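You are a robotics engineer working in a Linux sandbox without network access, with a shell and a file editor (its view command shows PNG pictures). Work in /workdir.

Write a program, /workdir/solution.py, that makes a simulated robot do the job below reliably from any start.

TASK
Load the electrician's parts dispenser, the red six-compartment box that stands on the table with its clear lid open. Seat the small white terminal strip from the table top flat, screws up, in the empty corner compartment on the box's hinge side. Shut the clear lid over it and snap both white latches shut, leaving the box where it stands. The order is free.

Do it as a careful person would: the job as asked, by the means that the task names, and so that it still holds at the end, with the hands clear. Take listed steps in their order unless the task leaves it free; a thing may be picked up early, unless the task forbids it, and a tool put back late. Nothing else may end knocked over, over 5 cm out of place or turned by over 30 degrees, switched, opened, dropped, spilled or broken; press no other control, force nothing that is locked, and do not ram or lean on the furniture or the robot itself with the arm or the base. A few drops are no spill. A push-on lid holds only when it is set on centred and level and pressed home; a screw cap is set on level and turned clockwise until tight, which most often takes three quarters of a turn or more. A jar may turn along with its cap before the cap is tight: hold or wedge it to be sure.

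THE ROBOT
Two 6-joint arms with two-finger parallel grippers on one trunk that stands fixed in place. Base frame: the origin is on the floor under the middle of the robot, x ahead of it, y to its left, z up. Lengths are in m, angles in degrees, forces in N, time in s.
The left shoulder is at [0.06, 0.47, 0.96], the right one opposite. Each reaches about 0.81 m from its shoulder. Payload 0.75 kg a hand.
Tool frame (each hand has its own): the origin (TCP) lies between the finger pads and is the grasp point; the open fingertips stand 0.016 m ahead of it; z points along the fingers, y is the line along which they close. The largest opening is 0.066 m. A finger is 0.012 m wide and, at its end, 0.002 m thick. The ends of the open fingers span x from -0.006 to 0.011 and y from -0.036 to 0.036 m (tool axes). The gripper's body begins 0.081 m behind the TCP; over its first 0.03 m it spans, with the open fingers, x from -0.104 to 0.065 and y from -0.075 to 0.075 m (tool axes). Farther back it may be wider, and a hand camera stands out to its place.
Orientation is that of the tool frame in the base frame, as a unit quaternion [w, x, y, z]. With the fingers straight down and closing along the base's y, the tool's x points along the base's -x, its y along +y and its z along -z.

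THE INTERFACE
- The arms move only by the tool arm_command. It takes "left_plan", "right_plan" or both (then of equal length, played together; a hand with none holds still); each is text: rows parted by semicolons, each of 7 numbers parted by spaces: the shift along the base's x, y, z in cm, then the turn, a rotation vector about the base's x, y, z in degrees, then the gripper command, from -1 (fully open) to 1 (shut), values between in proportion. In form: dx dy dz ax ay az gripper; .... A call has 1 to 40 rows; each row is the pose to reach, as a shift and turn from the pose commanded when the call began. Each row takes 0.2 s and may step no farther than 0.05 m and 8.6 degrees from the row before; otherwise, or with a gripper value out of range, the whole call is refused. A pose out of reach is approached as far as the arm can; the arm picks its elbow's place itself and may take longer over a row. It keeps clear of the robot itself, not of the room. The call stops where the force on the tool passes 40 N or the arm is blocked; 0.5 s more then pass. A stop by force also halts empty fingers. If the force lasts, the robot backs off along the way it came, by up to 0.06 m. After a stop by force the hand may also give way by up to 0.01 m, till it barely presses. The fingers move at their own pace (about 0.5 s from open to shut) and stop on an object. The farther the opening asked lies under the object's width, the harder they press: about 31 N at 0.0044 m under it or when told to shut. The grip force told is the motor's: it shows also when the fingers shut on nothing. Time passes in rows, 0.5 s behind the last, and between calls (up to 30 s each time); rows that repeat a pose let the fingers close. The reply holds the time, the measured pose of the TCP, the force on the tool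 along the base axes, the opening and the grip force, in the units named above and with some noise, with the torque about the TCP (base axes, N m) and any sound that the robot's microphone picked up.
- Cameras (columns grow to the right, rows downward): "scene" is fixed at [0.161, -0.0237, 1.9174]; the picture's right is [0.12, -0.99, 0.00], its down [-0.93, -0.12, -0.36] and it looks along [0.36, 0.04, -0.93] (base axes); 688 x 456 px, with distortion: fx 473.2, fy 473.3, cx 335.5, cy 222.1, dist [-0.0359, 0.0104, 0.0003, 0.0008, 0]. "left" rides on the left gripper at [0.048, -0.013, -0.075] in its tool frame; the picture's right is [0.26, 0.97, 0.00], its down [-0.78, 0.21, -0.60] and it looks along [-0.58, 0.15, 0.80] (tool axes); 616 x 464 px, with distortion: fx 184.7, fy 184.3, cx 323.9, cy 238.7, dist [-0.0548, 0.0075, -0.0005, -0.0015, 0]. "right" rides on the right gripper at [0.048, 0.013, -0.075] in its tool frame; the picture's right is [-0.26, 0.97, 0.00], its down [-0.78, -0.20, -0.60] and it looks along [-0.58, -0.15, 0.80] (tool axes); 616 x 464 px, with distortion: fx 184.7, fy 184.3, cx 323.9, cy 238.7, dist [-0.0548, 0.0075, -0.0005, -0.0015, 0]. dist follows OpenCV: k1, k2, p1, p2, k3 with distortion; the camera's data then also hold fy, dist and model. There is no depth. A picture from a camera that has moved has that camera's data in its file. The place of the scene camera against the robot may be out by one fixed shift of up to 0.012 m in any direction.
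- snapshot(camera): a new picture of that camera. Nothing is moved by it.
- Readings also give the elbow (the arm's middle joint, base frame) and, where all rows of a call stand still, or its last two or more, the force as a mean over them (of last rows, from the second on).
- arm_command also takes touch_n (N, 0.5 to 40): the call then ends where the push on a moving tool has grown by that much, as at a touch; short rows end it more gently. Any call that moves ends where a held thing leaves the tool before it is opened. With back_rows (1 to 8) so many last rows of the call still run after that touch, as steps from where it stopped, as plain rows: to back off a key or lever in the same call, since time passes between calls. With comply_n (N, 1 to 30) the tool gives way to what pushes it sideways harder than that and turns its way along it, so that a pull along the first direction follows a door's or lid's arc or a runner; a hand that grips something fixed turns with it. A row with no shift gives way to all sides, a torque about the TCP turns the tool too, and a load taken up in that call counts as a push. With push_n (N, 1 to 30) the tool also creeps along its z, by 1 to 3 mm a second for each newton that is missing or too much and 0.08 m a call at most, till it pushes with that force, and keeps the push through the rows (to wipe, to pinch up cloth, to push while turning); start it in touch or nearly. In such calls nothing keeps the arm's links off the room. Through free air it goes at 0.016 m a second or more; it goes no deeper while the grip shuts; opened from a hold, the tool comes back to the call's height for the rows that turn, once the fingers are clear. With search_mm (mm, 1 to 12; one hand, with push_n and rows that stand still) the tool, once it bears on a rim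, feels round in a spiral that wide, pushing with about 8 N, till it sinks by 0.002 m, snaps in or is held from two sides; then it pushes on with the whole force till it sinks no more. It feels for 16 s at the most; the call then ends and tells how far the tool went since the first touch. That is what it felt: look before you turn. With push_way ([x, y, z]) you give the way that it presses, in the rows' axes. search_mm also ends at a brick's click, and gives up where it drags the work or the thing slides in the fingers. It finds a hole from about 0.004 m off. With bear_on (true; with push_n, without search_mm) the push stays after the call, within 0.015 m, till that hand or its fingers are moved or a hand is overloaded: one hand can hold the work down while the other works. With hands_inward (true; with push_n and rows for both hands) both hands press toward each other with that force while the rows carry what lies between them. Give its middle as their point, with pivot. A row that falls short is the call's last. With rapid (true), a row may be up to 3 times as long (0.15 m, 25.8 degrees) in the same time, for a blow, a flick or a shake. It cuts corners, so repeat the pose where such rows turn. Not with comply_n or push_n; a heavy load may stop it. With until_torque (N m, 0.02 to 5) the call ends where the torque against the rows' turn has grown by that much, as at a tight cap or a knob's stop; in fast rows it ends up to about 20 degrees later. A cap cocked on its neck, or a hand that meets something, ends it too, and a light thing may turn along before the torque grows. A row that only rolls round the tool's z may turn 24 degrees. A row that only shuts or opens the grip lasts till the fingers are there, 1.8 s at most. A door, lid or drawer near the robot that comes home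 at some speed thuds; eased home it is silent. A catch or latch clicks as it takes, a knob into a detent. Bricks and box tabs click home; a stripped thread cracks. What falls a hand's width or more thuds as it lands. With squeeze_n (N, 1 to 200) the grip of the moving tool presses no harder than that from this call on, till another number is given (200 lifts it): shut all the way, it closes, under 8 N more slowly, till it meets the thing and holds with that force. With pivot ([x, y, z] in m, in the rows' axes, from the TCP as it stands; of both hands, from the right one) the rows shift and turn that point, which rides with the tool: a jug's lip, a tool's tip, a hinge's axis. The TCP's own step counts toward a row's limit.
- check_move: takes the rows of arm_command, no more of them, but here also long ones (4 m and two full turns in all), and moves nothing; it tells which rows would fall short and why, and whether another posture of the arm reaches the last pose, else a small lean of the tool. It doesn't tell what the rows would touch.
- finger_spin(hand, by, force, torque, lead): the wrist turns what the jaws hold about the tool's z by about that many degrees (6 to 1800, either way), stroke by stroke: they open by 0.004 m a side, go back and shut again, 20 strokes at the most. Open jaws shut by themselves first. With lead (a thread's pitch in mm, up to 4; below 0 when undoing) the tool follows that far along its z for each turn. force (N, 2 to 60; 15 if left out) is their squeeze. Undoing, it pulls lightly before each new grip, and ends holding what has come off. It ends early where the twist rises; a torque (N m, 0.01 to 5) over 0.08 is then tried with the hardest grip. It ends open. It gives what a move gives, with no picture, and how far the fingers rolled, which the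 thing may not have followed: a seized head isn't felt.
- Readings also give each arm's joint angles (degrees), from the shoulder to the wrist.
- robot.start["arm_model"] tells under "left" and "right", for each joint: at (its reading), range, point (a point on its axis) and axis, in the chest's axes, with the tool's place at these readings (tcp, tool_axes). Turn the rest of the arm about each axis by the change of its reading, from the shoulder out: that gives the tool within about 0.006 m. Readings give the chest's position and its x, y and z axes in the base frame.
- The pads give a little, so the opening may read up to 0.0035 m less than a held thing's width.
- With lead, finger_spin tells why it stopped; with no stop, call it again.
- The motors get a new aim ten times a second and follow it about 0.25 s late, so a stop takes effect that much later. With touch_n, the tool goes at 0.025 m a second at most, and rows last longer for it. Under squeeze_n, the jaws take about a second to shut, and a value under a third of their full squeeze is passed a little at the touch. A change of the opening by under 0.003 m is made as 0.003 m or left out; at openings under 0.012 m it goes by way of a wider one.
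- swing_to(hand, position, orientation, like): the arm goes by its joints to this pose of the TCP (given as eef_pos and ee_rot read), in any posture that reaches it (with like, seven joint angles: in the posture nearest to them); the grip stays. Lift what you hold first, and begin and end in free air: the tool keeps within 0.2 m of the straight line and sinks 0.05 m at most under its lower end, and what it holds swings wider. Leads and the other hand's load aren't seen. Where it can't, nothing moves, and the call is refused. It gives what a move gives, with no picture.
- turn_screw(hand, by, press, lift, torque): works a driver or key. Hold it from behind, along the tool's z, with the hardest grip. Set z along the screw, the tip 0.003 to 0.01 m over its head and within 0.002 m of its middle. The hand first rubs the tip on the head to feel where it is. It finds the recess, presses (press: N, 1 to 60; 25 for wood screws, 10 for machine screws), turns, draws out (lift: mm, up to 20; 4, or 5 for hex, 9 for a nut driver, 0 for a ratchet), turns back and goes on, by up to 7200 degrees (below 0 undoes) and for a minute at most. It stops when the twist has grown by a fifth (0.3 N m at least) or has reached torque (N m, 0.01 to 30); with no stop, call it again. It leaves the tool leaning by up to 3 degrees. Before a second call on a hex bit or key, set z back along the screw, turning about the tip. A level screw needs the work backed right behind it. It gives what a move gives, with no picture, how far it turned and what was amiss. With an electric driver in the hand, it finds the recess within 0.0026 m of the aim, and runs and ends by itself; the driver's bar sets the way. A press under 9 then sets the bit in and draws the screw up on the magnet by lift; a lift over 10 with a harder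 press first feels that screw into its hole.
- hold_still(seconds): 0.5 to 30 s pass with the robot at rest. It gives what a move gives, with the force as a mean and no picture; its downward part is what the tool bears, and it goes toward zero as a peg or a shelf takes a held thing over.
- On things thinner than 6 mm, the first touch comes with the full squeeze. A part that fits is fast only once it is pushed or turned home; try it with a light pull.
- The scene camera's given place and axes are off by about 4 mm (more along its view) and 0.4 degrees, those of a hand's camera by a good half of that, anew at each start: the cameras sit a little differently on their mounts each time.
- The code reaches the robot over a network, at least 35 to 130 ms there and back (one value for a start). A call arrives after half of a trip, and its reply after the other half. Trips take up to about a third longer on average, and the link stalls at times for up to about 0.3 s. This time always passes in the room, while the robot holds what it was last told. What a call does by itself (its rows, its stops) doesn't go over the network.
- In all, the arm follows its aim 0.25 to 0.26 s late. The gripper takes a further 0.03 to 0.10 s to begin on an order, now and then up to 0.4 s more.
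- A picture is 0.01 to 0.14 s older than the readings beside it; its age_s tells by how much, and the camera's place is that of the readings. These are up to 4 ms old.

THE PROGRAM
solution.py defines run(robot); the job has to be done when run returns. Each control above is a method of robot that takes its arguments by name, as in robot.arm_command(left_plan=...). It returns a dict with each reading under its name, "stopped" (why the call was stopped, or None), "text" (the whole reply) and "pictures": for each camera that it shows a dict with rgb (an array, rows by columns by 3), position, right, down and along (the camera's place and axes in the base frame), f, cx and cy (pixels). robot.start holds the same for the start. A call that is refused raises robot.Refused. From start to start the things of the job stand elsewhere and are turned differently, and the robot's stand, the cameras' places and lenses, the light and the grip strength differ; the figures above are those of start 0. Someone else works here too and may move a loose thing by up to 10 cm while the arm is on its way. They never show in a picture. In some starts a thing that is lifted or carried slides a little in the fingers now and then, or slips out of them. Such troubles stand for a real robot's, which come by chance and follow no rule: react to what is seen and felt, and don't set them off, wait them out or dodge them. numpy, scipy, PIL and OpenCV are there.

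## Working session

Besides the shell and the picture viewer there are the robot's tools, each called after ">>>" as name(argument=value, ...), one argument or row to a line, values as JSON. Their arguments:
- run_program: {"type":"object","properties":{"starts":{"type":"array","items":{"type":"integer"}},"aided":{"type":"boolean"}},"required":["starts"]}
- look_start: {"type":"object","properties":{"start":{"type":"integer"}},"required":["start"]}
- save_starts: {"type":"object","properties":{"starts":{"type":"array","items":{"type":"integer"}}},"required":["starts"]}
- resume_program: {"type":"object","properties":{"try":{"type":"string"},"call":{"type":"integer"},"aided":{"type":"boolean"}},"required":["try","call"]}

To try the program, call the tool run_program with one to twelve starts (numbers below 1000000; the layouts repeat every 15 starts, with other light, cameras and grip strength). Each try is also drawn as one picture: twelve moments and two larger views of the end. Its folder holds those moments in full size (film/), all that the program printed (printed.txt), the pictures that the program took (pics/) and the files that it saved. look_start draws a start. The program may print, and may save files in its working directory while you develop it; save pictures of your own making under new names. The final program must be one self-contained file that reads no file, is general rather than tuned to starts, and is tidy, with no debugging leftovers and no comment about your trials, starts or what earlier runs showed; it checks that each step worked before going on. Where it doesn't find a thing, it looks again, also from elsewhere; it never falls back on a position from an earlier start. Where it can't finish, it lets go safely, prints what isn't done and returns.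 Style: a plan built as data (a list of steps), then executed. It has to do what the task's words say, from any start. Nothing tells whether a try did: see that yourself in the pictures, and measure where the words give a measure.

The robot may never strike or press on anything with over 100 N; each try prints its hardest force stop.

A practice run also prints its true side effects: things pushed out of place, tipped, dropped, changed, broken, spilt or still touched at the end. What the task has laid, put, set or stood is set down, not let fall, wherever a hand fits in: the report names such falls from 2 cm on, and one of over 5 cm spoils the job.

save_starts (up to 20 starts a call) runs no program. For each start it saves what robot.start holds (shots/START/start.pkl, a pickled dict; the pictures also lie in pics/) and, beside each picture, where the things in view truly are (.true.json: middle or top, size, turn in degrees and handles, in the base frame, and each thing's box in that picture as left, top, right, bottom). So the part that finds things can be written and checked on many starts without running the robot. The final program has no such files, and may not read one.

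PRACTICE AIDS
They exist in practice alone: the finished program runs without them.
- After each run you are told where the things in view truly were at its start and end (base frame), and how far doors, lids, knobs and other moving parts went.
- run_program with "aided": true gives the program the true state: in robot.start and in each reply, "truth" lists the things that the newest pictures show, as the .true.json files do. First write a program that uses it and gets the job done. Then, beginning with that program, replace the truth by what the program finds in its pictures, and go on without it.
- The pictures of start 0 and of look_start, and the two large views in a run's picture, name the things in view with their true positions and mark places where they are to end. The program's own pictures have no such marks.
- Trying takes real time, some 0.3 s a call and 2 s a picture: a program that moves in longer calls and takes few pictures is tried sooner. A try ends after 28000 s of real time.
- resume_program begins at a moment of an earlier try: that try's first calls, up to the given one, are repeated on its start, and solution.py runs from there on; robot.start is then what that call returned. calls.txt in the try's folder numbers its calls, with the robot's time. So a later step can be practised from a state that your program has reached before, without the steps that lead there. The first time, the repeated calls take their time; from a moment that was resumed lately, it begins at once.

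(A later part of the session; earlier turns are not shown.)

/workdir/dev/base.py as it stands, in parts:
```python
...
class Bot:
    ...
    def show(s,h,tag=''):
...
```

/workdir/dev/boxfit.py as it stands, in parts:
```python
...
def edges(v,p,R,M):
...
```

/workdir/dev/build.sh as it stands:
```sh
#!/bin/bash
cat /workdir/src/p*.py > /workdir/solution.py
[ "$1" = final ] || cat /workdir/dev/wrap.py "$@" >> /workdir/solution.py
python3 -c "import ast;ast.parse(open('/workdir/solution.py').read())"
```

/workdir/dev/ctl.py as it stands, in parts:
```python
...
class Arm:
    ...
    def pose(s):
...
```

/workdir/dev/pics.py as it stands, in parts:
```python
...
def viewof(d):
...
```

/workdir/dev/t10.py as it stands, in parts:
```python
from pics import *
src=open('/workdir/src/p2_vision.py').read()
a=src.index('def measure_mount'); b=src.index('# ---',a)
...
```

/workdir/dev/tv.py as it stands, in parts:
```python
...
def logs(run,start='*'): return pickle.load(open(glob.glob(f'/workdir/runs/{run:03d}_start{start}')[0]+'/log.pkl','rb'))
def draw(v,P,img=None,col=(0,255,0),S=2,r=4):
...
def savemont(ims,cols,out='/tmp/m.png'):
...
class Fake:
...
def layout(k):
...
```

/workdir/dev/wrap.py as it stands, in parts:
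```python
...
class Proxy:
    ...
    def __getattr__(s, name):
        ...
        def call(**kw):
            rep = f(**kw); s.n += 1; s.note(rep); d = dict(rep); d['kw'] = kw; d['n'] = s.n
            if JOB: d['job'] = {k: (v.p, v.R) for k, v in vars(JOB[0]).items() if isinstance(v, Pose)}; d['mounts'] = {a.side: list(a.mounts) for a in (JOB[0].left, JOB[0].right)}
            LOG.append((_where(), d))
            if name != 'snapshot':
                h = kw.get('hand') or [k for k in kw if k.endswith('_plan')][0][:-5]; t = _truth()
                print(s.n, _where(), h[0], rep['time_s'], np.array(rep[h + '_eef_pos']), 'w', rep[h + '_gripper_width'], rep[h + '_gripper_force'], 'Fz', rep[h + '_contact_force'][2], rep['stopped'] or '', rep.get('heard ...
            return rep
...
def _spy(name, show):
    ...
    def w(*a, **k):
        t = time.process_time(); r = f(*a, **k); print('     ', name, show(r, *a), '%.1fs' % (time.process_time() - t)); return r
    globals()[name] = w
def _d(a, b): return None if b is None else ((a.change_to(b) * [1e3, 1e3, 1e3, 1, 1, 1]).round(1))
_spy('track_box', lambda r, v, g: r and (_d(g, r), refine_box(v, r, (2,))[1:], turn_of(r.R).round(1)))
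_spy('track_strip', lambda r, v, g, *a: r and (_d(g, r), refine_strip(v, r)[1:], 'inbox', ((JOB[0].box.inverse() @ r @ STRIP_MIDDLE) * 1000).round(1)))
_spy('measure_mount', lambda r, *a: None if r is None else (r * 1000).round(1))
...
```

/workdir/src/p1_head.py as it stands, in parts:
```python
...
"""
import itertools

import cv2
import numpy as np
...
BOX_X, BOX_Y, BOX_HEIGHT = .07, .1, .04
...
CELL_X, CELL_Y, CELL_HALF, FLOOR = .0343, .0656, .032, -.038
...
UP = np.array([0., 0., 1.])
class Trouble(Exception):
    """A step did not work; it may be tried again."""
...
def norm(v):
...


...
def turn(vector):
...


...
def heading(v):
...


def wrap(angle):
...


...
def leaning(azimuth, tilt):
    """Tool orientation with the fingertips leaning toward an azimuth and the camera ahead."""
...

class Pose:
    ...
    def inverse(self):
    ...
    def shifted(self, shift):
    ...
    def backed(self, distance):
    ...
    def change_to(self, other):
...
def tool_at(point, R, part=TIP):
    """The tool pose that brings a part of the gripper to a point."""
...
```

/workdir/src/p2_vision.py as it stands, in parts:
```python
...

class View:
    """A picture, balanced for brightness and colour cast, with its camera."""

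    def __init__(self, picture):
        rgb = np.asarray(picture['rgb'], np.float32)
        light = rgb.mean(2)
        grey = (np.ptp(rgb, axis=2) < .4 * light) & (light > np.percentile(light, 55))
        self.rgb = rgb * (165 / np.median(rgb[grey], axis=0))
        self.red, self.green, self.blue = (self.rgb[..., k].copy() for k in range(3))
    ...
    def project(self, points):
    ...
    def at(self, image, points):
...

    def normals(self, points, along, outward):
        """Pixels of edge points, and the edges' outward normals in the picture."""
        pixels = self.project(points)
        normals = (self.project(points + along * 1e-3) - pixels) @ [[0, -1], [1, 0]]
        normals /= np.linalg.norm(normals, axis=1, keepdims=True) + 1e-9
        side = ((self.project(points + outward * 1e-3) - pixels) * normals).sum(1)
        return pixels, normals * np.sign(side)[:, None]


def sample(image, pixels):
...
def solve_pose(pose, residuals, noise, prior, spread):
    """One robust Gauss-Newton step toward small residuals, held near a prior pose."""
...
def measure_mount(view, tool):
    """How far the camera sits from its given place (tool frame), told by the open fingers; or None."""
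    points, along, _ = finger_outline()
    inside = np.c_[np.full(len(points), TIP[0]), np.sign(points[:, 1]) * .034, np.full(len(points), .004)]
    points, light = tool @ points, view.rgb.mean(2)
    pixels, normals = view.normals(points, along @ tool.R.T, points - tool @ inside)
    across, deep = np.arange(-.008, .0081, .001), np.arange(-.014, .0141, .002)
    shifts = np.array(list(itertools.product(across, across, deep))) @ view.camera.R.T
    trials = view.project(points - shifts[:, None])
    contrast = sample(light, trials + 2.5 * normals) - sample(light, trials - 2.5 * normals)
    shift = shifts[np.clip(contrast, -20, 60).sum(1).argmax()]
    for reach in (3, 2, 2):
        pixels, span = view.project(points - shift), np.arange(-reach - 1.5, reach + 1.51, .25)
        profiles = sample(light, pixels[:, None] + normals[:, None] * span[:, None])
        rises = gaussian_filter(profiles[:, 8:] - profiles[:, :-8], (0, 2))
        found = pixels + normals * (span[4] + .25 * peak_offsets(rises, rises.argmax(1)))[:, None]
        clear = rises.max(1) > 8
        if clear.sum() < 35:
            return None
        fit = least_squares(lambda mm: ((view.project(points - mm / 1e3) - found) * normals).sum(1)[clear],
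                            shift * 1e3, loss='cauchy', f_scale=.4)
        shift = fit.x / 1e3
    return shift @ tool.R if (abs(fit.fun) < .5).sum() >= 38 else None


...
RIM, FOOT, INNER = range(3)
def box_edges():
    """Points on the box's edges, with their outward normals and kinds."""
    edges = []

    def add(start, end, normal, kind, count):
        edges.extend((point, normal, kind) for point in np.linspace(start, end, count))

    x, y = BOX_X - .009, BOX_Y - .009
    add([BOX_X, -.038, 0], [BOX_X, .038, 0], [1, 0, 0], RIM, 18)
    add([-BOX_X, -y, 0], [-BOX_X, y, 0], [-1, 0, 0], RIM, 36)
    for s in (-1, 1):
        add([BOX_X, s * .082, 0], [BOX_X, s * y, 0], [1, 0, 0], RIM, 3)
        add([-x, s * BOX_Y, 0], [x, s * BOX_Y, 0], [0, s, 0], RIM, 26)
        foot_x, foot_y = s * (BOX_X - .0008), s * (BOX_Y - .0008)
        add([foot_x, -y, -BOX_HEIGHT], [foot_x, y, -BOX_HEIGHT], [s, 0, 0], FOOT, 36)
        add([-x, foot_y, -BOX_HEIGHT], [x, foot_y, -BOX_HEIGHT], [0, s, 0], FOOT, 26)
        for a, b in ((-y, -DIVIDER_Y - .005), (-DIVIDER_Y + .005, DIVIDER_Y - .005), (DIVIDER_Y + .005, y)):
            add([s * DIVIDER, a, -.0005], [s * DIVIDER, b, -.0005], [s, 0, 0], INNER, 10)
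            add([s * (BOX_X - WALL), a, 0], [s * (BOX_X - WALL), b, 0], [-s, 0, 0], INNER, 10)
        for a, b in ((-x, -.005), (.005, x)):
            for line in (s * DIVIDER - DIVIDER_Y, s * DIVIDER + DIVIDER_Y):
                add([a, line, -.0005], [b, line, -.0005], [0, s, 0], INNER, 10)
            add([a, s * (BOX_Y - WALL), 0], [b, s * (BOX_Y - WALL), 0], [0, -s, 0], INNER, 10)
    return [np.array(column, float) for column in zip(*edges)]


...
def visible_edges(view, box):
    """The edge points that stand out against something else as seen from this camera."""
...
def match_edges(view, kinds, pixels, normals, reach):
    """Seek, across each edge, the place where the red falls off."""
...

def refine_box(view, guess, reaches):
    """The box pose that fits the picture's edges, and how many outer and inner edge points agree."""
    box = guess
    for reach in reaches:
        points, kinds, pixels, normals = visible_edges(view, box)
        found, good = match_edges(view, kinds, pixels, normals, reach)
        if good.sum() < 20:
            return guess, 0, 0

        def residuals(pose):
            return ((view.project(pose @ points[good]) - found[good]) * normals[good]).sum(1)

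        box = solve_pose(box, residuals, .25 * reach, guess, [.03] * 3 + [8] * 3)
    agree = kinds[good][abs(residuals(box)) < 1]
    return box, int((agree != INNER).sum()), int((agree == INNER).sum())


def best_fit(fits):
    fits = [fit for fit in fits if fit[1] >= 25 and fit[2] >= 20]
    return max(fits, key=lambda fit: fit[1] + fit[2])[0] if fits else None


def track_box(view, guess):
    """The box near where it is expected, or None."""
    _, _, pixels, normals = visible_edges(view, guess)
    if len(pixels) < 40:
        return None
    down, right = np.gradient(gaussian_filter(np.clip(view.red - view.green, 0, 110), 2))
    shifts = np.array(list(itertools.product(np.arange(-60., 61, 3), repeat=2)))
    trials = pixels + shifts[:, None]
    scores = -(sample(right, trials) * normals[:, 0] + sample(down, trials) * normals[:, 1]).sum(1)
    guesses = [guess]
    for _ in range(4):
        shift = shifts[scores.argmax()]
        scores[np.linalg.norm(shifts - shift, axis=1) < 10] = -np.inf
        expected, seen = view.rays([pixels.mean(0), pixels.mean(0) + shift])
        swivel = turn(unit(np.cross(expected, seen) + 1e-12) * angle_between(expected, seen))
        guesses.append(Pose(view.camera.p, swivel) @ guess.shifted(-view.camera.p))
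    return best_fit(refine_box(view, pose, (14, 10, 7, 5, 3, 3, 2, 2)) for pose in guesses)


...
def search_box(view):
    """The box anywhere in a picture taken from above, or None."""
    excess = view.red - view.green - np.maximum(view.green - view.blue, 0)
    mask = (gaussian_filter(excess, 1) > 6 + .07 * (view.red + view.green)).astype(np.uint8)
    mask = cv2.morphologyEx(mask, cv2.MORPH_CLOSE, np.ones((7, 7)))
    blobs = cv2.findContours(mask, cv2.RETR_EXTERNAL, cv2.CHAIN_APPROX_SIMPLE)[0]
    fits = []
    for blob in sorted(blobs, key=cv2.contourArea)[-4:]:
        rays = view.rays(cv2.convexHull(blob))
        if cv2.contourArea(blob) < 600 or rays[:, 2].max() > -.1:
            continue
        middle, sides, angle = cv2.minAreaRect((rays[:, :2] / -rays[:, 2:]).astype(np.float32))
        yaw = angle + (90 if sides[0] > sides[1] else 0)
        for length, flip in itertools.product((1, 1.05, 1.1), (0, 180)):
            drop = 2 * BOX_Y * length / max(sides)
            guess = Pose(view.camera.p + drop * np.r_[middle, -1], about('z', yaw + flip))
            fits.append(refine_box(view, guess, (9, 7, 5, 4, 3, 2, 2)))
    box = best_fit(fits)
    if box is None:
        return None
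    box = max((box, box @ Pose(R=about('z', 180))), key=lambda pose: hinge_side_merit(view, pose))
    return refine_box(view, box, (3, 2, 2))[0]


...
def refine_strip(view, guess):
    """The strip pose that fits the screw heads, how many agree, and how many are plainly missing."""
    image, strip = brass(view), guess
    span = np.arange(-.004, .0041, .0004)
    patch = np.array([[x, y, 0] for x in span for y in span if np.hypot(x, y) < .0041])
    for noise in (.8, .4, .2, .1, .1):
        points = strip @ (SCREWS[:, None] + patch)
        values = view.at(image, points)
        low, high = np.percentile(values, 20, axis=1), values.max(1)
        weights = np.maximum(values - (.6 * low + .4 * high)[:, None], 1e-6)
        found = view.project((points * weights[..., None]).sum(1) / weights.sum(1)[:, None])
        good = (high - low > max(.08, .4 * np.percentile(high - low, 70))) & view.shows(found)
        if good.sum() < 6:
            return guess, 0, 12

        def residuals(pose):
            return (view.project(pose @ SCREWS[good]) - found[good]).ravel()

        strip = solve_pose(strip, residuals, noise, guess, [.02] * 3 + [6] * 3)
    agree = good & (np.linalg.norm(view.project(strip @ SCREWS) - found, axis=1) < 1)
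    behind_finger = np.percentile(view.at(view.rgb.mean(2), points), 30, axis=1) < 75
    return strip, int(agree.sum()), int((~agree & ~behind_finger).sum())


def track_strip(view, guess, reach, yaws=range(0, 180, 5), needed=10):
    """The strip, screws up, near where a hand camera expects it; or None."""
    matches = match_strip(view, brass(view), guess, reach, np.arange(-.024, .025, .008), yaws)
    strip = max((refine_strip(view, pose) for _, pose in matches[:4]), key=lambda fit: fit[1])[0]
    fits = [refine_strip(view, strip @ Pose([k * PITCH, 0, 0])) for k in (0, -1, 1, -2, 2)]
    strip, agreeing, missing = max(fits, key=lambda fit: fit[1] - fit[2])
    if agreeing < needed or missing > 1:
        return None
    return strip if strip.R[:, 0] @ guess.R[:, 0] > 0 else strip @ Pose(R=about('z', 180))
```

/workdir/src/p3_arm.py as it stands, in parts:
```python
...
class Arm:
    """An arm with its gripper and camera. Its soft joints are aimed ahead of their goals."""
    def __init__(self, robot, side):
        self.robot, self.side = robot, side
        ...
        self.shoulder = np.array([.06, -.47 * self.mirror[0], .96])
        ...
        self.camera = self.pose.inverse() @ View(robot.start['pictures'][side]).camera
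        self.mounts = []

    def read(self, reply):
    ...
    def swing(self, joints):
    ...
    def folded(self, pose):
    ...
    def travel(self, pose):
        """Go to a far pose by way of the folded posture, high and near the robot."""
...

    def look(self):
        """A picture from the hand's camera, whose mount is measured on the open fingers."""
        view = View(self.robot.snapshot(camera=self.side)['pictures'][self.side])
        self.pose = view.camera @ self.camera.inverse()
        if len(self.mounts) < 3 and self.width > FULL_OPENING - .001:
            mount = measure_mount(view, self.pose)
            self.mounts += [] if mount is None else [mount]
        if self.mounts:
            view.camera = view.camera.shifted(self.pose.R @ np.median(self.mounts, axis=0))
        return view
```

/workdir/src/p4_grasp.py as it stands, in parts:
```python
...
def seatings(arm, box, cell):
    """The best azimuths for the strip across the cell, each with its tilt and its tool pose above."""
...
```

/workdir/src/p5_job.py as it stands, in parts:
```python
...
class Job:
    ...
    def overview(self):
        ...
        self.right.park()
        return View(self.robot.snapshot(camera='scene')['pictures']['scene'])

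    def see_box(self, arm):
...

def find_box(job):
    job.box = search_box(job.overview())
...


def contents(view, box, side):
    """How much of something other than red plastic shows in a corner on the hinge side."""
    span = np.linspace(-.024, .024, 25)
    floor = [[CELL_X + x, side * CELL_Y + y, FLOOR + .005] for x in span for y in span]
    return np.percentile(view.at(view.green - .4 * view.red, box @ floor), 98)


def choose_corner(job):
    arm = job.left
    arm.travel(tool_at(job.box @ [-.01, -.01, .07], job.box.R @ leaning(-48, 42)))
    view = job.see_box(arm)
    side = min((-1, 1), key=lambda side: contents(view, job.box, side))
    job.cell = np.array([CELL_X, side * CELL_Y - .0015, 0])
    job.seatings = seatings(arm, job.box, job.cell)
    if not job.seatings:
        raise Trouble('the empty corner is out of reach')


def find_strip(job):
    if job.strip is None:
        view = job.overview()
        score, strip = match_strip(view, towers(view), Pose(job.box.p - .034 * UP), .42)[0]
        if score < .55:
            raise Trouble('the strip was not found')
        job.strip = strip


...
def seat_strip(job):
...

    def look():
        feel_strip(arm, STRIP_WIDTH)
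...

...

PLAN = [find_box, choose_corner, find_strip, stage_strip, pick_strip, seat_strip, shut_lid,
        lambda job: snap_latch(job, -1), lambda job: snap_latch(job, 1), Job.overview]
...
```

View /tmp/m.png

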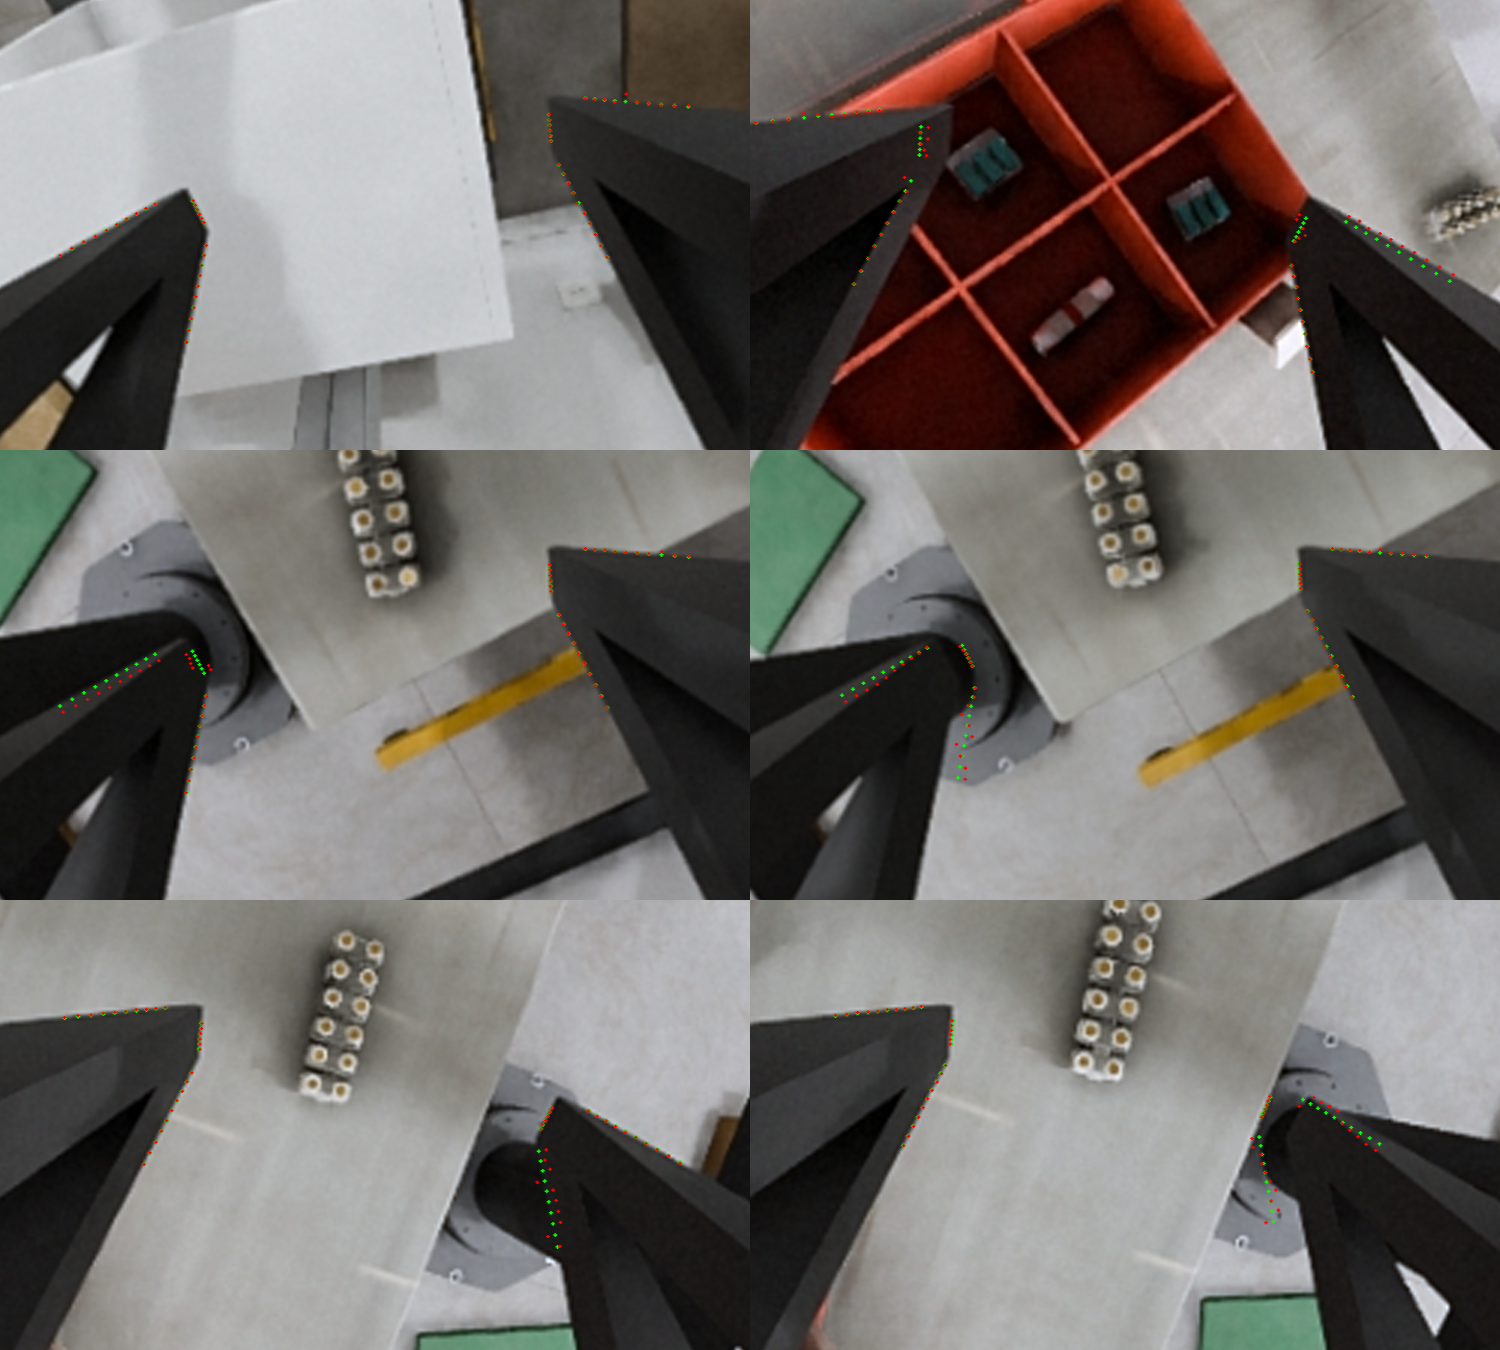

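```bash
cd /workdir/dev; cat > t11.py <<'E'
from pics import *
L={d['n']:(t,d) for t,d in logs(16)}; d=L[52][1]; v=viewof(d); g=Pose(*d['job']['box'])
src=open('/workdir/src/p2_vision.py').read()
def best_fit(fits):
    fits=list(fits)
    for f in fits: print((g.change_to(f[0])*[1e3,1e3,1e3,1,1,1]).round(1),f[1:])
    return max(fits,key=lambda f:f[1]+f[2])[0]
b=track_box(v,g)
pts,kinds,px,nr=visible_edges(v,b); found,good=match_edges(v,kinds,px,nr,2)
im=draw(v,b@pts,S=3,r=5)
for p in found[good]: cv2.circle(im,(int((p[0]+.5)*12),int((p[1]+.5)*12)),5,(0,0,255),-1,cv2.LINE_AA,2)
savemont([im[400:1392,200:1400]],1)
E
python3 t11.py
```

```text
Traceback (most recent call last):
  File "/workdir/dev/t11.py", line 9, in <module>
    pts,kinds,px,nr=visible_edges(v,b); found,good=match_edges(v,kinds,px,nr,2)
                    ~~~~~~~~~~~~~^^^^^
  File "<string>", line 278, in visible_edges
AttributeError: 'NoneType' object has no attribute 'inverse'
```

View /tmp/m.png

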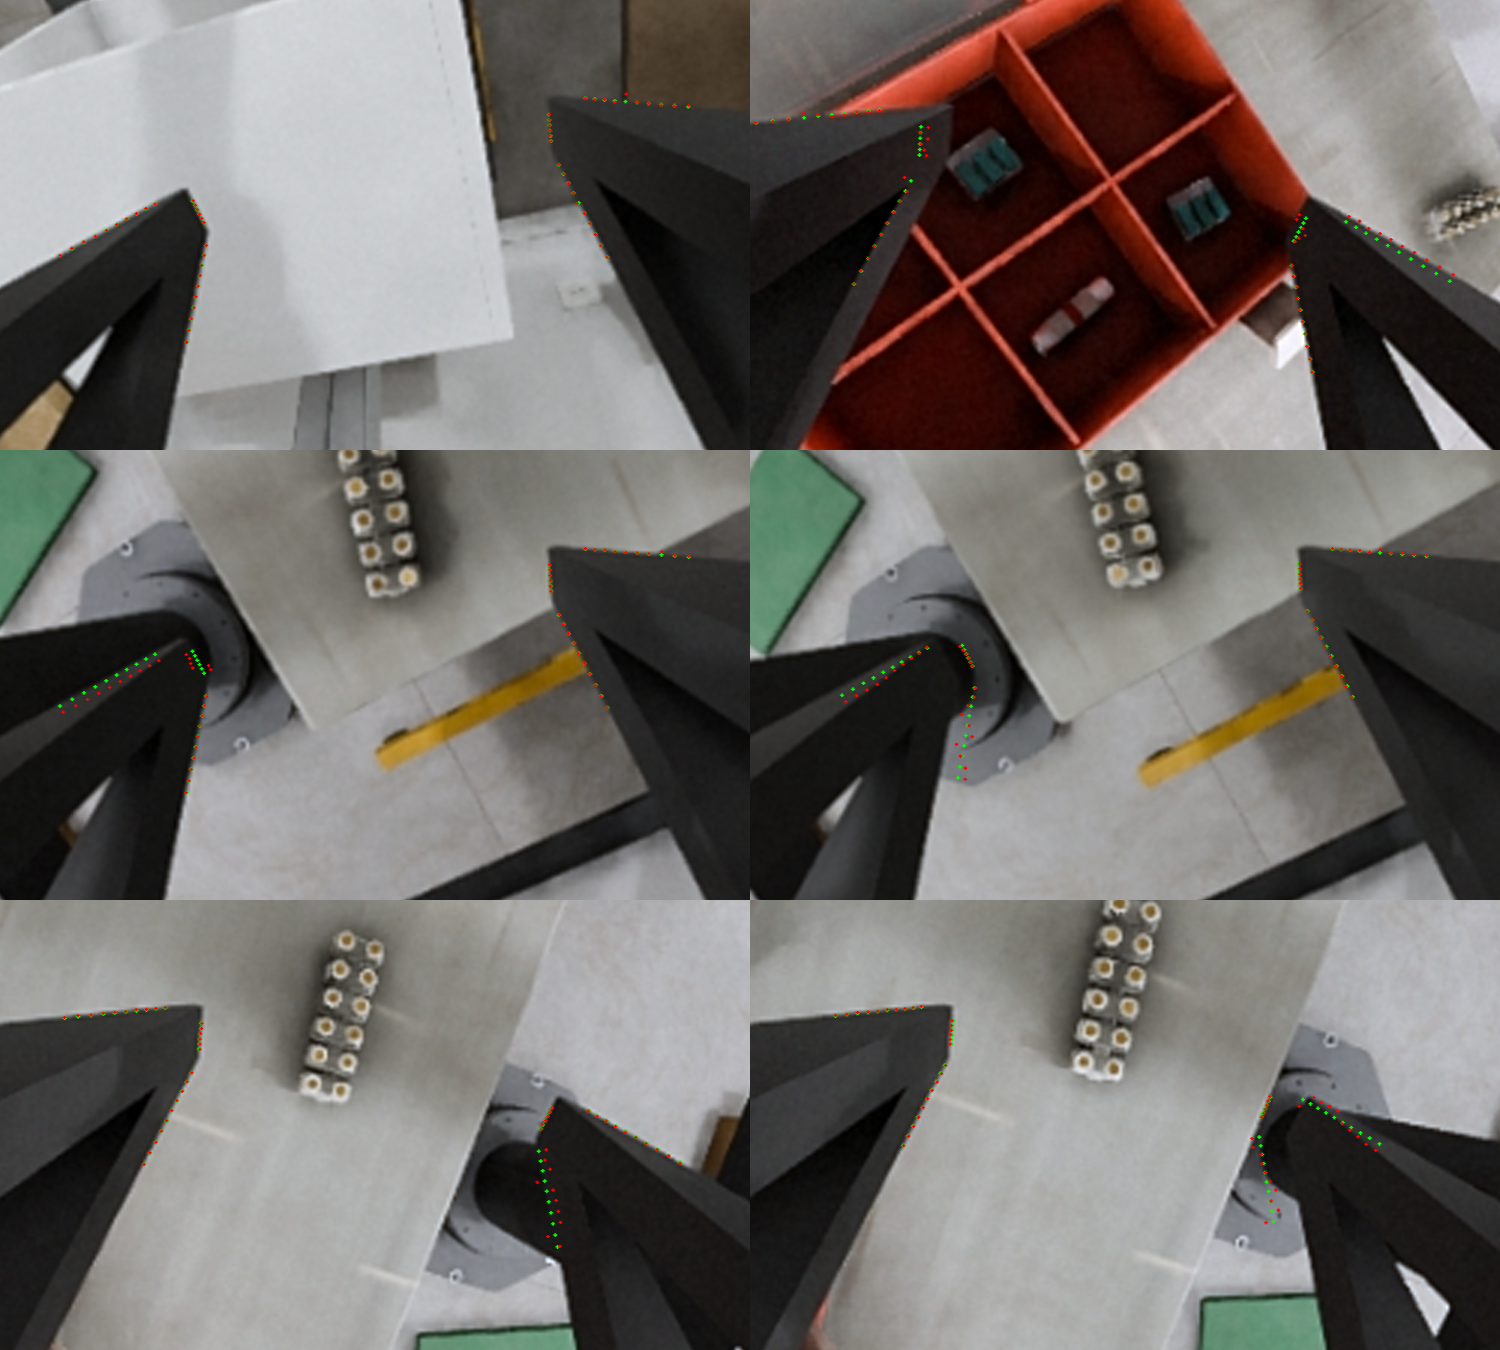

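```bash
cd /workdir/dev; sed -i 's/^b=track_box(v,g)/import tv; tv.best_fit=best_fit; b=track_box(v,g)/' t11.py; python3 t11.py
```

```text
[ 2.8 -2.9  5.4 -1.  -1.4  0.8] (47, 16)
[  6.5 -66.6   9.   -3.8  -4.9   3.4] (27, 14)
[  4.2 -37.3   5.4  -7.2  -2.6   6.5] (24, 3)
[ 2.8 -2.9  5.4 -1.  -1.4  0.8] (47, 15)
[  4.3 -37.8   5.5  -7.   -2.6   6.2] (26, 3)
```

View /tmp/m.png

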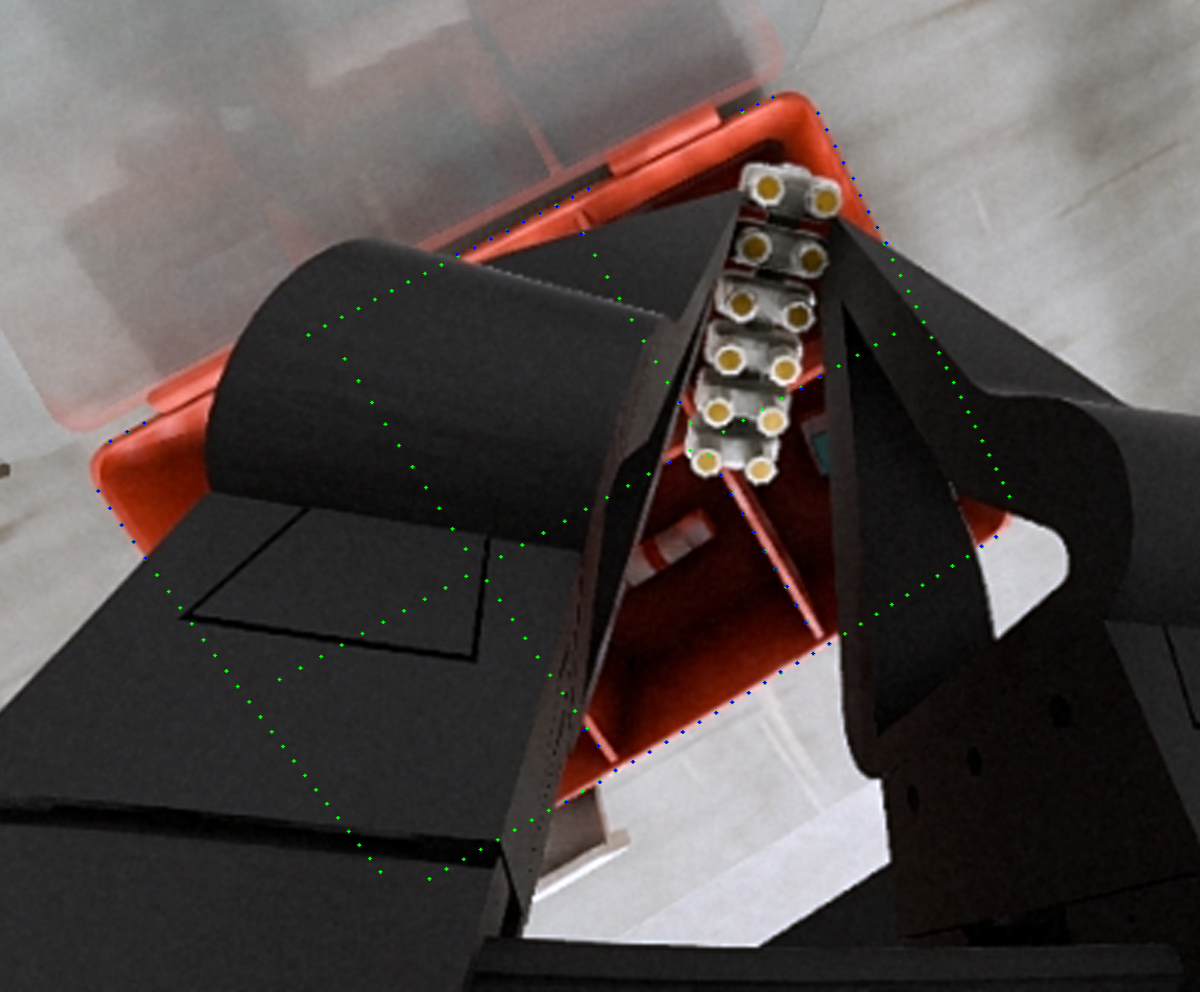

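```bash
cd /workdir/src; python3 - <<'E'
s=open('p2_vision.py').read()
s=s.replace('''    def add(start, end, normal, kind, count):
        edges.extend((point, normal, kind) for point in np.linspace(start, end, count))
''','''    def add(start, end, normal, kind):
        count = int(norm(np.subtract(end, start)) / .003) + 1
        edges.extend((point, normal, kind) for point in np.linspace(start, end, count))
''')
import re
s=re.sub(r', (RIM|FOOT|INNER), \d+\)',r', \1)',s)
s=s.replace("x, y = BOX_X - .009, BOX_Y - .009","x, y = BOX_X - .007, BOX_Y - .007")
a=s.index('def refine_box'); b=s.index('def track_box')
s=s[:a]+'''def refine_box(view, guess, reaches):
    """The box pose that fits the picture's edges; how many edge points agree, and how many are missing."""
    box = guess
    for reach in reaches:
        points, kinds, pixels, normals = visible_edges(view, box)
        found, good = match_edges(view, kinds, pixels, normals, reach)
        if good.sum() < 20:
            return Fit(guess, 0, len(good))

        def residuals(pose):
            return ((view.project(pose @ points[good]) - found[good]) * normals[good]).sum(1)

        box = solve_pose(box, residuals, .25 * reach, guess, [.03] * 3 + [6] * 3)
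    agree = good & (abs(((view.project(box @ points) - found) * normals).sum(1)) < 1)
    return Fit(box, agree.sum(), (~agree & ~view.on_finger(pixels)).sum())


def best_box(fits, needed):
    fits = [fit for fit in fits if fit.agreeing >= max(needed, fit.missing)]
    return max(fits, key=lambda fit: fit.agreeing - fit.missing / 2).pose if fits else None


'''+s[b:]
s=s.replace("return best_fit(refine_box(view, pose, (14, 10, 7, 5, 3, 3, 2, 2)) for pose in guesses)","fits = [refine_box(view, pose, (14, 10, 7, 5, 3, 3, 2, 2)) for pose in guesses]\n    return best_box(fits + [refine_box(view, guess, (5, 3, 2, 2))], 45)")
s=s.replace("box = best_fit(fits)","box = best_box(fits, 120)").replace("return refine_box(view, box, (3, 2, 2))[0]","return refine_box(view, box, (3, 2, 2)).pose")
s=s.replace('''    def normals(self''','''    def on_finger(self, pixels):
        red = sample(self.red, pixels)
        return (red < 90) & (red - sample(self.green, pixels) < 12)

    def normals(self''')
s=s.replace('''class View:''','''Fit = namedtuple('Fit', 'pose agreeing missing')


class View:''')
s=s.replace("            return guess, 0, 12","            return Fit(guess, 0, len(good))")
s=s.replace('''    behind_finger = np.percentile(view.at(view.rgb.mean(2), points), 30, axis=1) < 75
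    return strip, int(agree.sum()), int((~agree & ~behind_finger).sum())''','''    return Fit(strip, agree.sum(), (~agree & (view.on_finger(view.project(points)).mean(1) < .3)).sum())''')
s=s.replace("key=lambda fit: fit[1])[0]","key=lambda fit: fit.agreeing).pose").replace("key=lambda fit: fit[1] - fit[2])","key=lambda fit: fit.agreeing - fit.missing)")
s=s.replace(".sum() >= 38 else None",".sum() >= 42 else None")
open('p2_vision.py','w').write(s)
s=open('p1_head.py').read()
s=s.replace("import itertools\n","import itertools\nfrom collections import namedtuple\n")
open('p1_head.py','w').write(s)
s=open('p3_arm.py').read()
s=s.replace("        self.mounts = []\n","        self.mount = np.zeros(3)\n")
s=s[:s.index('    def look(')]+'''    def look(self):
        view = View(self.robot.snapshot(camera=self.side)['pictures'][self.side])
        self.pose = view.camera @ self.camera.inverse()
        view.camera = view.camera.shifted(self.pose.R @ self.mount)
        return view

    def calibrate(self):
        """Measure how the camera sits, turning the hand till the open fingers show against something light."""
        for bend, spin in ((0, 0), (30, 0), (15, 70), (15, -70), (50, 0), (30, 140), (30, -140)):
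            if bend:
                self.swing(self.folded(self.home) * [1, 1, 1, 1, 1, 0] + [0, 0, 0, 0, -bend, spin])
            change = measure_mount(self.look(), self.pose)
            if change is not None:
                self.mount = self.mount + change
                return
        raise Trouble(f'the {self.side} camera does not show the fingers clearly')


'''
open('p3_arm.py','w').write(s)
s=open('p5_job.py').read()
s=s.replace("PLAN = [find_box,","PLAN = [lambda job: (job.left.calibrate(), job.right.calibrate()), find_box,")
open('p5_job.py','w').write(s)
s=open('../dev/wrap.py').read()
s=s.replace("{a.side: list(a.mounts) for","{a.side: [a.mount] for").replace("refine_box(v, r, (2,))[1:]","np.array(refine_box(v, r, (2,))[1:])").replace("refine_strip(v, r)[1:]","np.array(refine_strip(v, r)[1:])")
s=s.replace("print('     ', name, show(r, *a), ","print('     ', name, str(show(r, *a)).replace('array', '').replace(' ', ''), ")
open('../dev/wrap.py','w').write(s)
E
cd ../dev; cat > t12.py <<'E'
from tv import *
M=[]
for k in range(55):
    r=Fake(k); S=r.start; v=View(S['pictures']['scene']); box=search_box(v); tb,_=layout(k)
    if box is None: print(k,'none'); continue
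    f=refine_box(v,box,(2,)); mo=[measure_mount(View(S['pictures'][h]),Arm(r,h).pose) for h in('left','right')]; M+=[m for m in mo if m is not None]
    print(k,(tb.change_to(box)*[1e3,1e3,1e3,1,1,1]).round(),f.agreeing,f.missing,[round(contents(v,box,s)) for s in(-1,1)],''.join('-' if m is None else '+' for m in mo))
print((np.mean(M,0)*1e3).round(1),(np.std(M,0)*1e3).round(1),(abs(np.array(M)).max(0)*1e3).round(1))
E
python3 t12.py
```

```text
0 [-4. -2.  9. -1.  0.  0.] 346 71 [6, 35] ++
1 [ 2. -1.  5. -2.  3.  0.] 370 47 [-6, 37] ++
2 [ 0.  0.  3. -1.  1.  1.] 315 45 [-4, 41] +-
3 [ 5. -1.  8. -2.  1.  0.] 368 49 [-4, 53] +-
4 [ 3.  5. -3. -0. -0.  0.] 357 60 [7, 34] +-
5 [-0. -4.  1. -1.  0. -0.] 364 53 [8, 36] +-
6 [-8.  6. 15. -4. -4.  1.] 306 54 [-5, 54] +-
7 [-4.  5. 12. -1.  1.  0.] 362 55 [7, 40] +-
8 [-0.  1.  8. -2.  1.  0.] 322 32 [-7, 43] +-
9 [10. -7.  5. -2. -0.  0.] 370 47 [11, 39] +-
10 [ 1.  6. 14. -0.  1.  0.] 327 50 [4, 30] +-
11 [-2. -5.  6. -2.  0.  1.] 320 34 [-7, 37] ++
12 [-3. -4. -1. -1.  1.  0.] 369 48 [4, 28] +-
13 [ 5.  0. -5. -1.  0.  0.] 353 64 [1, 33] ++
14 [13. -3.  4. -1.  1.  0.] 371 46 [17, 49] ++
15 [ 4. -8. 14. -2.  0.  1.] 316 44 [4, 28] ++
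16 [ 1.  3.  4. -0.  0.  0.] 373 44 [9, 28] ++
17 [ 3.  4. -2. -1.  0.  0.] 352 65 [5, 29] ++
18 [-0.  3.  6. -0.  0.  0.] 306 68 [1, 32] +-
19 [ 4. -7.  1. -1.  3.  0.] 363 54 [-8, 48] +-
20 [-10.  -2.   7.  -2.   2.   1.] 309 51 [-6, 36] ++
21 [10. 17.  2.  0.  0. -0.] 362 55 [14, 48] +-
22 [-2. -5. 20. -2.  1.  1.] 315 45 [2, 33] +-
23 [ 4.  1.  7. -2.  2.  1.] 359 58 [-8, 50] ++
24 [ 7. -0.  0.  1. -0.  1.] 337 40 [6, 60] ++
25 [ 1.  2.  4. -1.  0.  0.] 361 56 [11, 47] +-
26 [-0. -3. -6. -1.  0.  1.] 363 54 [15, 54] ++
27 [-2.  4. -0. -0.  0.  0.] 322 32 [10, 44] ++
28 [-4.  1. -2. -2.  0. -0.] 351 66 [0, 32] ++
29 [ 4. -1.  5. -1.  0.  0.] 343 74 [2, 20] -+
30 [-12.   0.   7.  -1.   0.   1.] 317 43 [2, 31] ++
31 [-3.  2.  1. -1.  0.  0.] 361 55 [5, 28] ++
32 [ -2.  -0.   3.   1. -13.   0.] 291 115 [-5, 50] --
33 [-5. -0.  9. -1.  2.  0.] 343 32 [-1, 38] +-
34 [-1. -2. 25. -1.  0.  1.] 313 47 [7, 20] +-
35 [ 8. -3.  7. -1.  1.  0.] 368 49 [-6, 36] ++
36 [ 2.  7.  8. -0.  2.  1.] 382 35 [4, 34] +-
37 [-5. -8.  4. -1.  1.  0.] 330 30 [-6, 44] ++
38 [ 3.  4. -1. -0.  0.  0.] 336 81 [-6, 32] ++
39 [ 7.  3.  6. -0.  1.  1.] 351 25 [4, 48] ++
40 [ 1.  2.  5. -1.  0.  1.] 366 51 [-2, 50] +-
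41 [2. 8. 2. 0. 0. 0.] 363 54 [8, 42] ++
42 [-11.  -3.  -0.  -1.   1.   1.] 368 49 [2, 36] ++
43 [-6. -3. 16. -2.  1.  1.] 319 35 [-7, 43] -+
44 [ 5.  8.  6. -1. -0.  0.] 311 49 [-1, 26] ++
45 [-0. 14.  6.  0.  2.  0.] 362 55 [13, 50] ++
46 [-1. 10. 15. -5. -2.  1.] 326 34 [-5, 47] ++
47 [-2. -4.  8. -1. -0.  1.] 315 45 [6, 44] ++
48 [-3. -7.  8. -2.  0.  1.] 305 49 [1, 38] +-
49 [ 7.  6.  8. -1.  0.  0.] 382 35 [8, 38] +-
50 [ 4. -4. -0. -0. -0.  0.] 365 52 [14, 46] ++
51 [ 1.  5.  3. -0.  0. -0.] 359 58 [-4, 25] +-
52 [-0.  6.  4. -4. -3.  1.] 317 43 [-7, 44] ++
53 [ 4.  4.  4. -0.  1.  1.] 315 39 [16, 46] ++
54 [ 6.  1.  2. -1.  0.  0.] 378 36 [7, 41] +-
[-0.6  0.3  1. ] [2.1 1.5 2.5] [5.4 4.6 8.4]
```

```bash
cd /workdir/src; python3 - <<'E'
s=open('p2_vision.py').read()
s=s.replace("    return refine_box(view, box, (3, 2, 2)).pose","""    tilted = [box @ Pose(R=turn([x, y, 0])) for x, y in ((0, 0), (8, 0), (-8, 0), (0, 12), (0, -12))]
    return best_box([refine_box(view, pose, (3, 2, 2, 2)) for pose in tilted], 120)""")
open('p2_vision.py','w').write(s)
s=open('p5_job.py').read()
a=s.index('def find_box'); b=s.index('def find_strip')
s=s[:a]+'''def contents(view, box, side):
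    """How much of something other than red plastic shows in a corner on the hinge side."""
    span = np.linspace(-.024, .024, 25)
    floor = [[CELL_X + x, side * CELL_Y + y, FLOOR + .005] for x in span for y in span]
    return np.percentile(view.at(view.green - .4 * view.red, box @ floor), 98)


def find_box(job):
    view = job.overview()
    job.box = search_box(view)
    if job.box is None:
        raise Trouble('the box was not found')
    side = min((-1, 1), key=lambda side: contents(view, job.box, side))
    job.cell = np.array([CELL_X, side * CELL_Y - .0015, 0])


def choose_corner(job):
    arm, point = job.left, job.box @ job.cell
    arm.travel(tool_at(point + .03 * UP, leaning(heading(point - arm.shoulder) - 8, 38)).backed(.06))
    job.see_box(arm)
    job.seatings = seatings(arm, job.box, job.cell)
    if not job.seatings:
        raise Trouble('the empty corner is out of reach')


'''+s[b:]
s=s.replace("find_box, choose_corner, find_strip,","find_box, find_strip, choose_corner,")
open('p5_job.py','w').write(s)
E
cd ../dev; ./build.sh; python3 t12.py | grep -E "^(6|32|46|52) "
```

```text
6 [-5.  6. 16. -4.  5.  1.] 363 54 [-5, 53] +-
32 [ 2. -0.  4.  1.  5.  1.] 325 52 [-5, 52] --
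46 [ 2.  9. 13.  1.  9.  1.] 339 38 [-5, 48] ++
52 [ 5.  5.  9. -4.  7.  1.] 369 48 [-7, 43] ++
```

>>> run_program(
  starts=[1],
  aided=true,
)

```text
start 1: the program ran to its end; ended at 123 s after 94 calls; force stops 0; side effects: wiring box lid is still touched; picture: runs/017_start1/film.png
truly, at the start (base frame, m): terminal strip middle [0.451, -0.051, 0.887], turned -106.0 degrees; empty corner of the wiring compartment box top [0.616, 0.109, 0.888], turned -90.0 degrees; wiring compartment box lid middle [0.67, 0.174, 0.995], turned to 91.9 degrees (shut 0.0, open 92.0); wiring compartment box left latch middle [0.498, 0.235, 0.928], turned to 45.5 degrees (shut 0.0, open 80.0); wiring compartment box right latch middle [0.499, 0.111, 0.928], turned to 45.3 degrees (shut 0.0, open 80.0); voltage pen switch middle [0.498, 0.372, 0.903], slid to 0.0 (shut 0.0, open 0.01); voltage pen middle [0.51, 0.331, 0.889], turned -74.0 degrees; cartridge fuse middle [0.548, 0.176, 0.899], turned -87.0 degrees; wiring compartment box middle [0.583, 0.174, 0.908], turned -90.0 degrees; wire connector middle [0.553, 0.105, 0.9], turned -97.0 degrees; cartridge fuse middle [0.617, 0.236, 0.892], turned -88.0 degrees
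truly, at the end (base frame, m): terminal strip middle [0.62, 0.106, 0.893], turned -40.0 degrees; empty corner of the wiring compartment box top [0.618, 0.11, 0.886], turned -89.0 degrees; wiring compartment box lid middle [0.587, 0.171, 0.955], turned to 19.2 degrees (shut 0.0, open 92.0); wiring compartment box left latch middle [0.496, 0.234, 0.922], turned to 45.6 degrees (shut 0.0, open 80.0); wiring compartment box right latch middle [0.497, 0.11, 0.915], turned to 45.3 degrees (shut 0.0, open 80.0); cartridge fuse middle [0.618, 0.236, 0.898], turned -87.0 degrees; voltage pen middle [0.51, 0.33, 0.892], turned -74.0 degrees; cartridge fuse middle [0.549, 0.176, 0.895], turned -87.0 degrees; voltage pen switch middle [0.499, 0.371, 0.908], slid to 0.0 (shut 0.0, open 0.01); wiring compartment box middle [0.583, 0.174, 0.907], turned -89.0 degrees; wire connector middle [0.619, 0.17, 0.895], turned -85.0 degrees; wire connector middle [0.554, 0.105, 0.892], turned -97.0 degrees; socket parts drawer middle [0.574, 0.207, 0.749], slid to 0.0 (shut 0.0, open 0.372); cross-line laser switch middle [0.835, 0.178, 0.975], slid to 0.0 (shut 0.0, open 0.024); cross-line laser middle [0.85, 0.17, 0.925], turned -90.0 degrees; last length of the pipe in the bender middle [0.63, 0.624, 0.92], turned to 0.0 degrees (shut 0.0, open 30.0)
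truly, parts that move: wiring compartment box lid turns from 0 (shut) to 92 (open) degrees: 91.9 at the start, 19.2 to 92 on the way, 19.2 at the end; wiring compartment box left latch turns from 0 (shut) to 80 (open) degrees: 45.5 at the start, 45.5 to 45.6 on the way, 45.6 at the end; wiring compartment box right latch turns from 0 (shut) to 80 (open) degrees: 45.3 at the start, 45.3 to 45.3 on the way, 45.3 at the end; voltage pen switch slides from 0 (shut) to 10 (open) mm: 0 at the start, 0 to 0 on the way, 0 at the end; cross-line laser switch slides from 0 (shut) to 24 (open) mm: 0 at the start, 0 to 0 on the way, 0 at the end; socket parts drawer slides from 0 (shut) to 372 (open) mm: 0 at the start, 0 to 0 on the way, 0 at the end; pipe bender lever turns from 0 (shut) to 100 (open) degrees: 0 at the start, 0 to 0 on the way, 0 at the end; last length of the pipe in the bender turns from 0 (shut) to 30 (open) degrees: 0 at the start, 0 to 0 on the way, 0 at the end
 0.3253 1.0859] w 0.0439 0.1 Fz -4.3   
      track_box (([-9.7,3.4,-19.,0.9,2.9,-0.1]),([190,57]),([4.4,6.6,-0.1])) 0.6s
82 shut_lid>follow l 110.8 [0.644  0.3145 1.0456] w 0.0439 0.1 Fz -0.3   
         miss [-0.3 -1.3 -8.7  0.5  1.1 -0.2] q [-1. 37. 57. 60. 72. 95.]
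      track_box (([-0.4,-2.2,-0.2,-0.1,-0.1,-0.3]),([200,55]),([4.2,6.5,-0.4])) 0.6s
84 shut_lid>follow l 112.5 [0.6551 0.2923 1.0474] w 0.0439 0.0 Fz -3.7   
         miss [ 3.4 -0.6  5.4  0.2 -1.3  0.2] q [ 1. 39. 54. 61. 70. 95.]
      track_box (([1.5,0.2,1.9,0.2,-0.3,0.]),([178,60]),([4.5,6.2,-0.4])) 0.4s
86 shut_lid>follow l 114.4 [0.6641 0.262  1.0327] w 0.0439 0.1 Fz -3.3   
         miss [ 1.2 -1.5  4.5 -0.1 -0.8 -0. ] q [ 4. 42. 51. 61. 67. 96.]
87 shut_lid>follow l 115.8 [0.6382 0.2642 1.0301] w 0.0238 0.7 Fz 0.7    | box [0.586 0.173 0.928] [1.8 2.7 0.5] ang 85.4,45.5,45.3 strip [0.621 0.106 0.894] inbox [ 36. -68. -30.] y-40.0 t3
         miss [-1.1  0.4  0.9  0.2  0.2  0.2] q [ 4. 36. 63. 62. 65. 81.]
      track_box (([-4.1,-2.3,0.4,1.8,-3.6,-0.5]),([199,43]),([6.3,2.6,-0.6])) 0.6s
89 shut_lid>follow l 118.3 [0.5939 0.2604 1.0282] w 0.0238 0.1 Fz -0.3    | box [0.584 0.173 0.927] [3.2 0.  0.9] ang 66.4,45.5,45.3 strip [0.62  0.106 0.893] inbox [ 35. -70. -31.] y-40.0 t3
         miss [ 0.2  1.5  1.6  0.1 -0.2  0.1] q [ 6. 25. 80. 65. 59. 48.]
      track_box (([-3.1,-2.3,-0.4,1.2,-1.7,-0.7]),([234,29]),([7.5,0.9,-1.2])) 0.5s
91 shut_lid>follow l 120.7 [0.5506 0.26   1.0001] w 0.0238 0.1 Fz -3.0    | box [0.584 0.173 0.927] [3.2 0.  0.9] ang 38.8,45.6,45.3 strip [0.62  0.106 0.893] inbox [ 35. -70. -31.] y-40.0 t3
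         miss [ 0.3  1.1  2.8 -0.1 -0.   0. ] q [ 6. 19. 95. 71. 55. 15.]
      track_box (([-2.7,-3.2,0.6,-0.1,-0.1,-0.5]),([294,58]),([7.4,0.7,-1.7])) 0.5s
93 shut_lid>follow l 123.3 [0.5338 0.2613 0.976 ] w 0.0238 0.2 Fz -3.5    | box [0.584 0.173 0.927] [3.2 0.  0.9] ang 19.3,45.6,45.3 strip [0.62  0.106 0.893] inbox [ 35. -70. -31.] y-40.0 t3
         miss [ 0.3  1.6  3.9 -0.2 -0.3  0.3] q [  6.  19. 102.  75.  53.  -6.]
      track_box None 0.6s
Traceback (most recent call last):
  File "solution.py", line 1031, in run
    try: _run(Proxy(robot))
         ~~~~^^^^^^^^^^^^^^
  File "solution.py", line 975, in run
    step(job)
    ~~~~^^^^^
  File "solution.py", line 928, in shut_lid
    job.see_box(arm)
    ~~~~~~~~~~~^^^^^
  File "solution.py", line 769, in see_box
    raise Trouble('the box is not where it was')
<run_path>.Trouble: the box is not where it was
```

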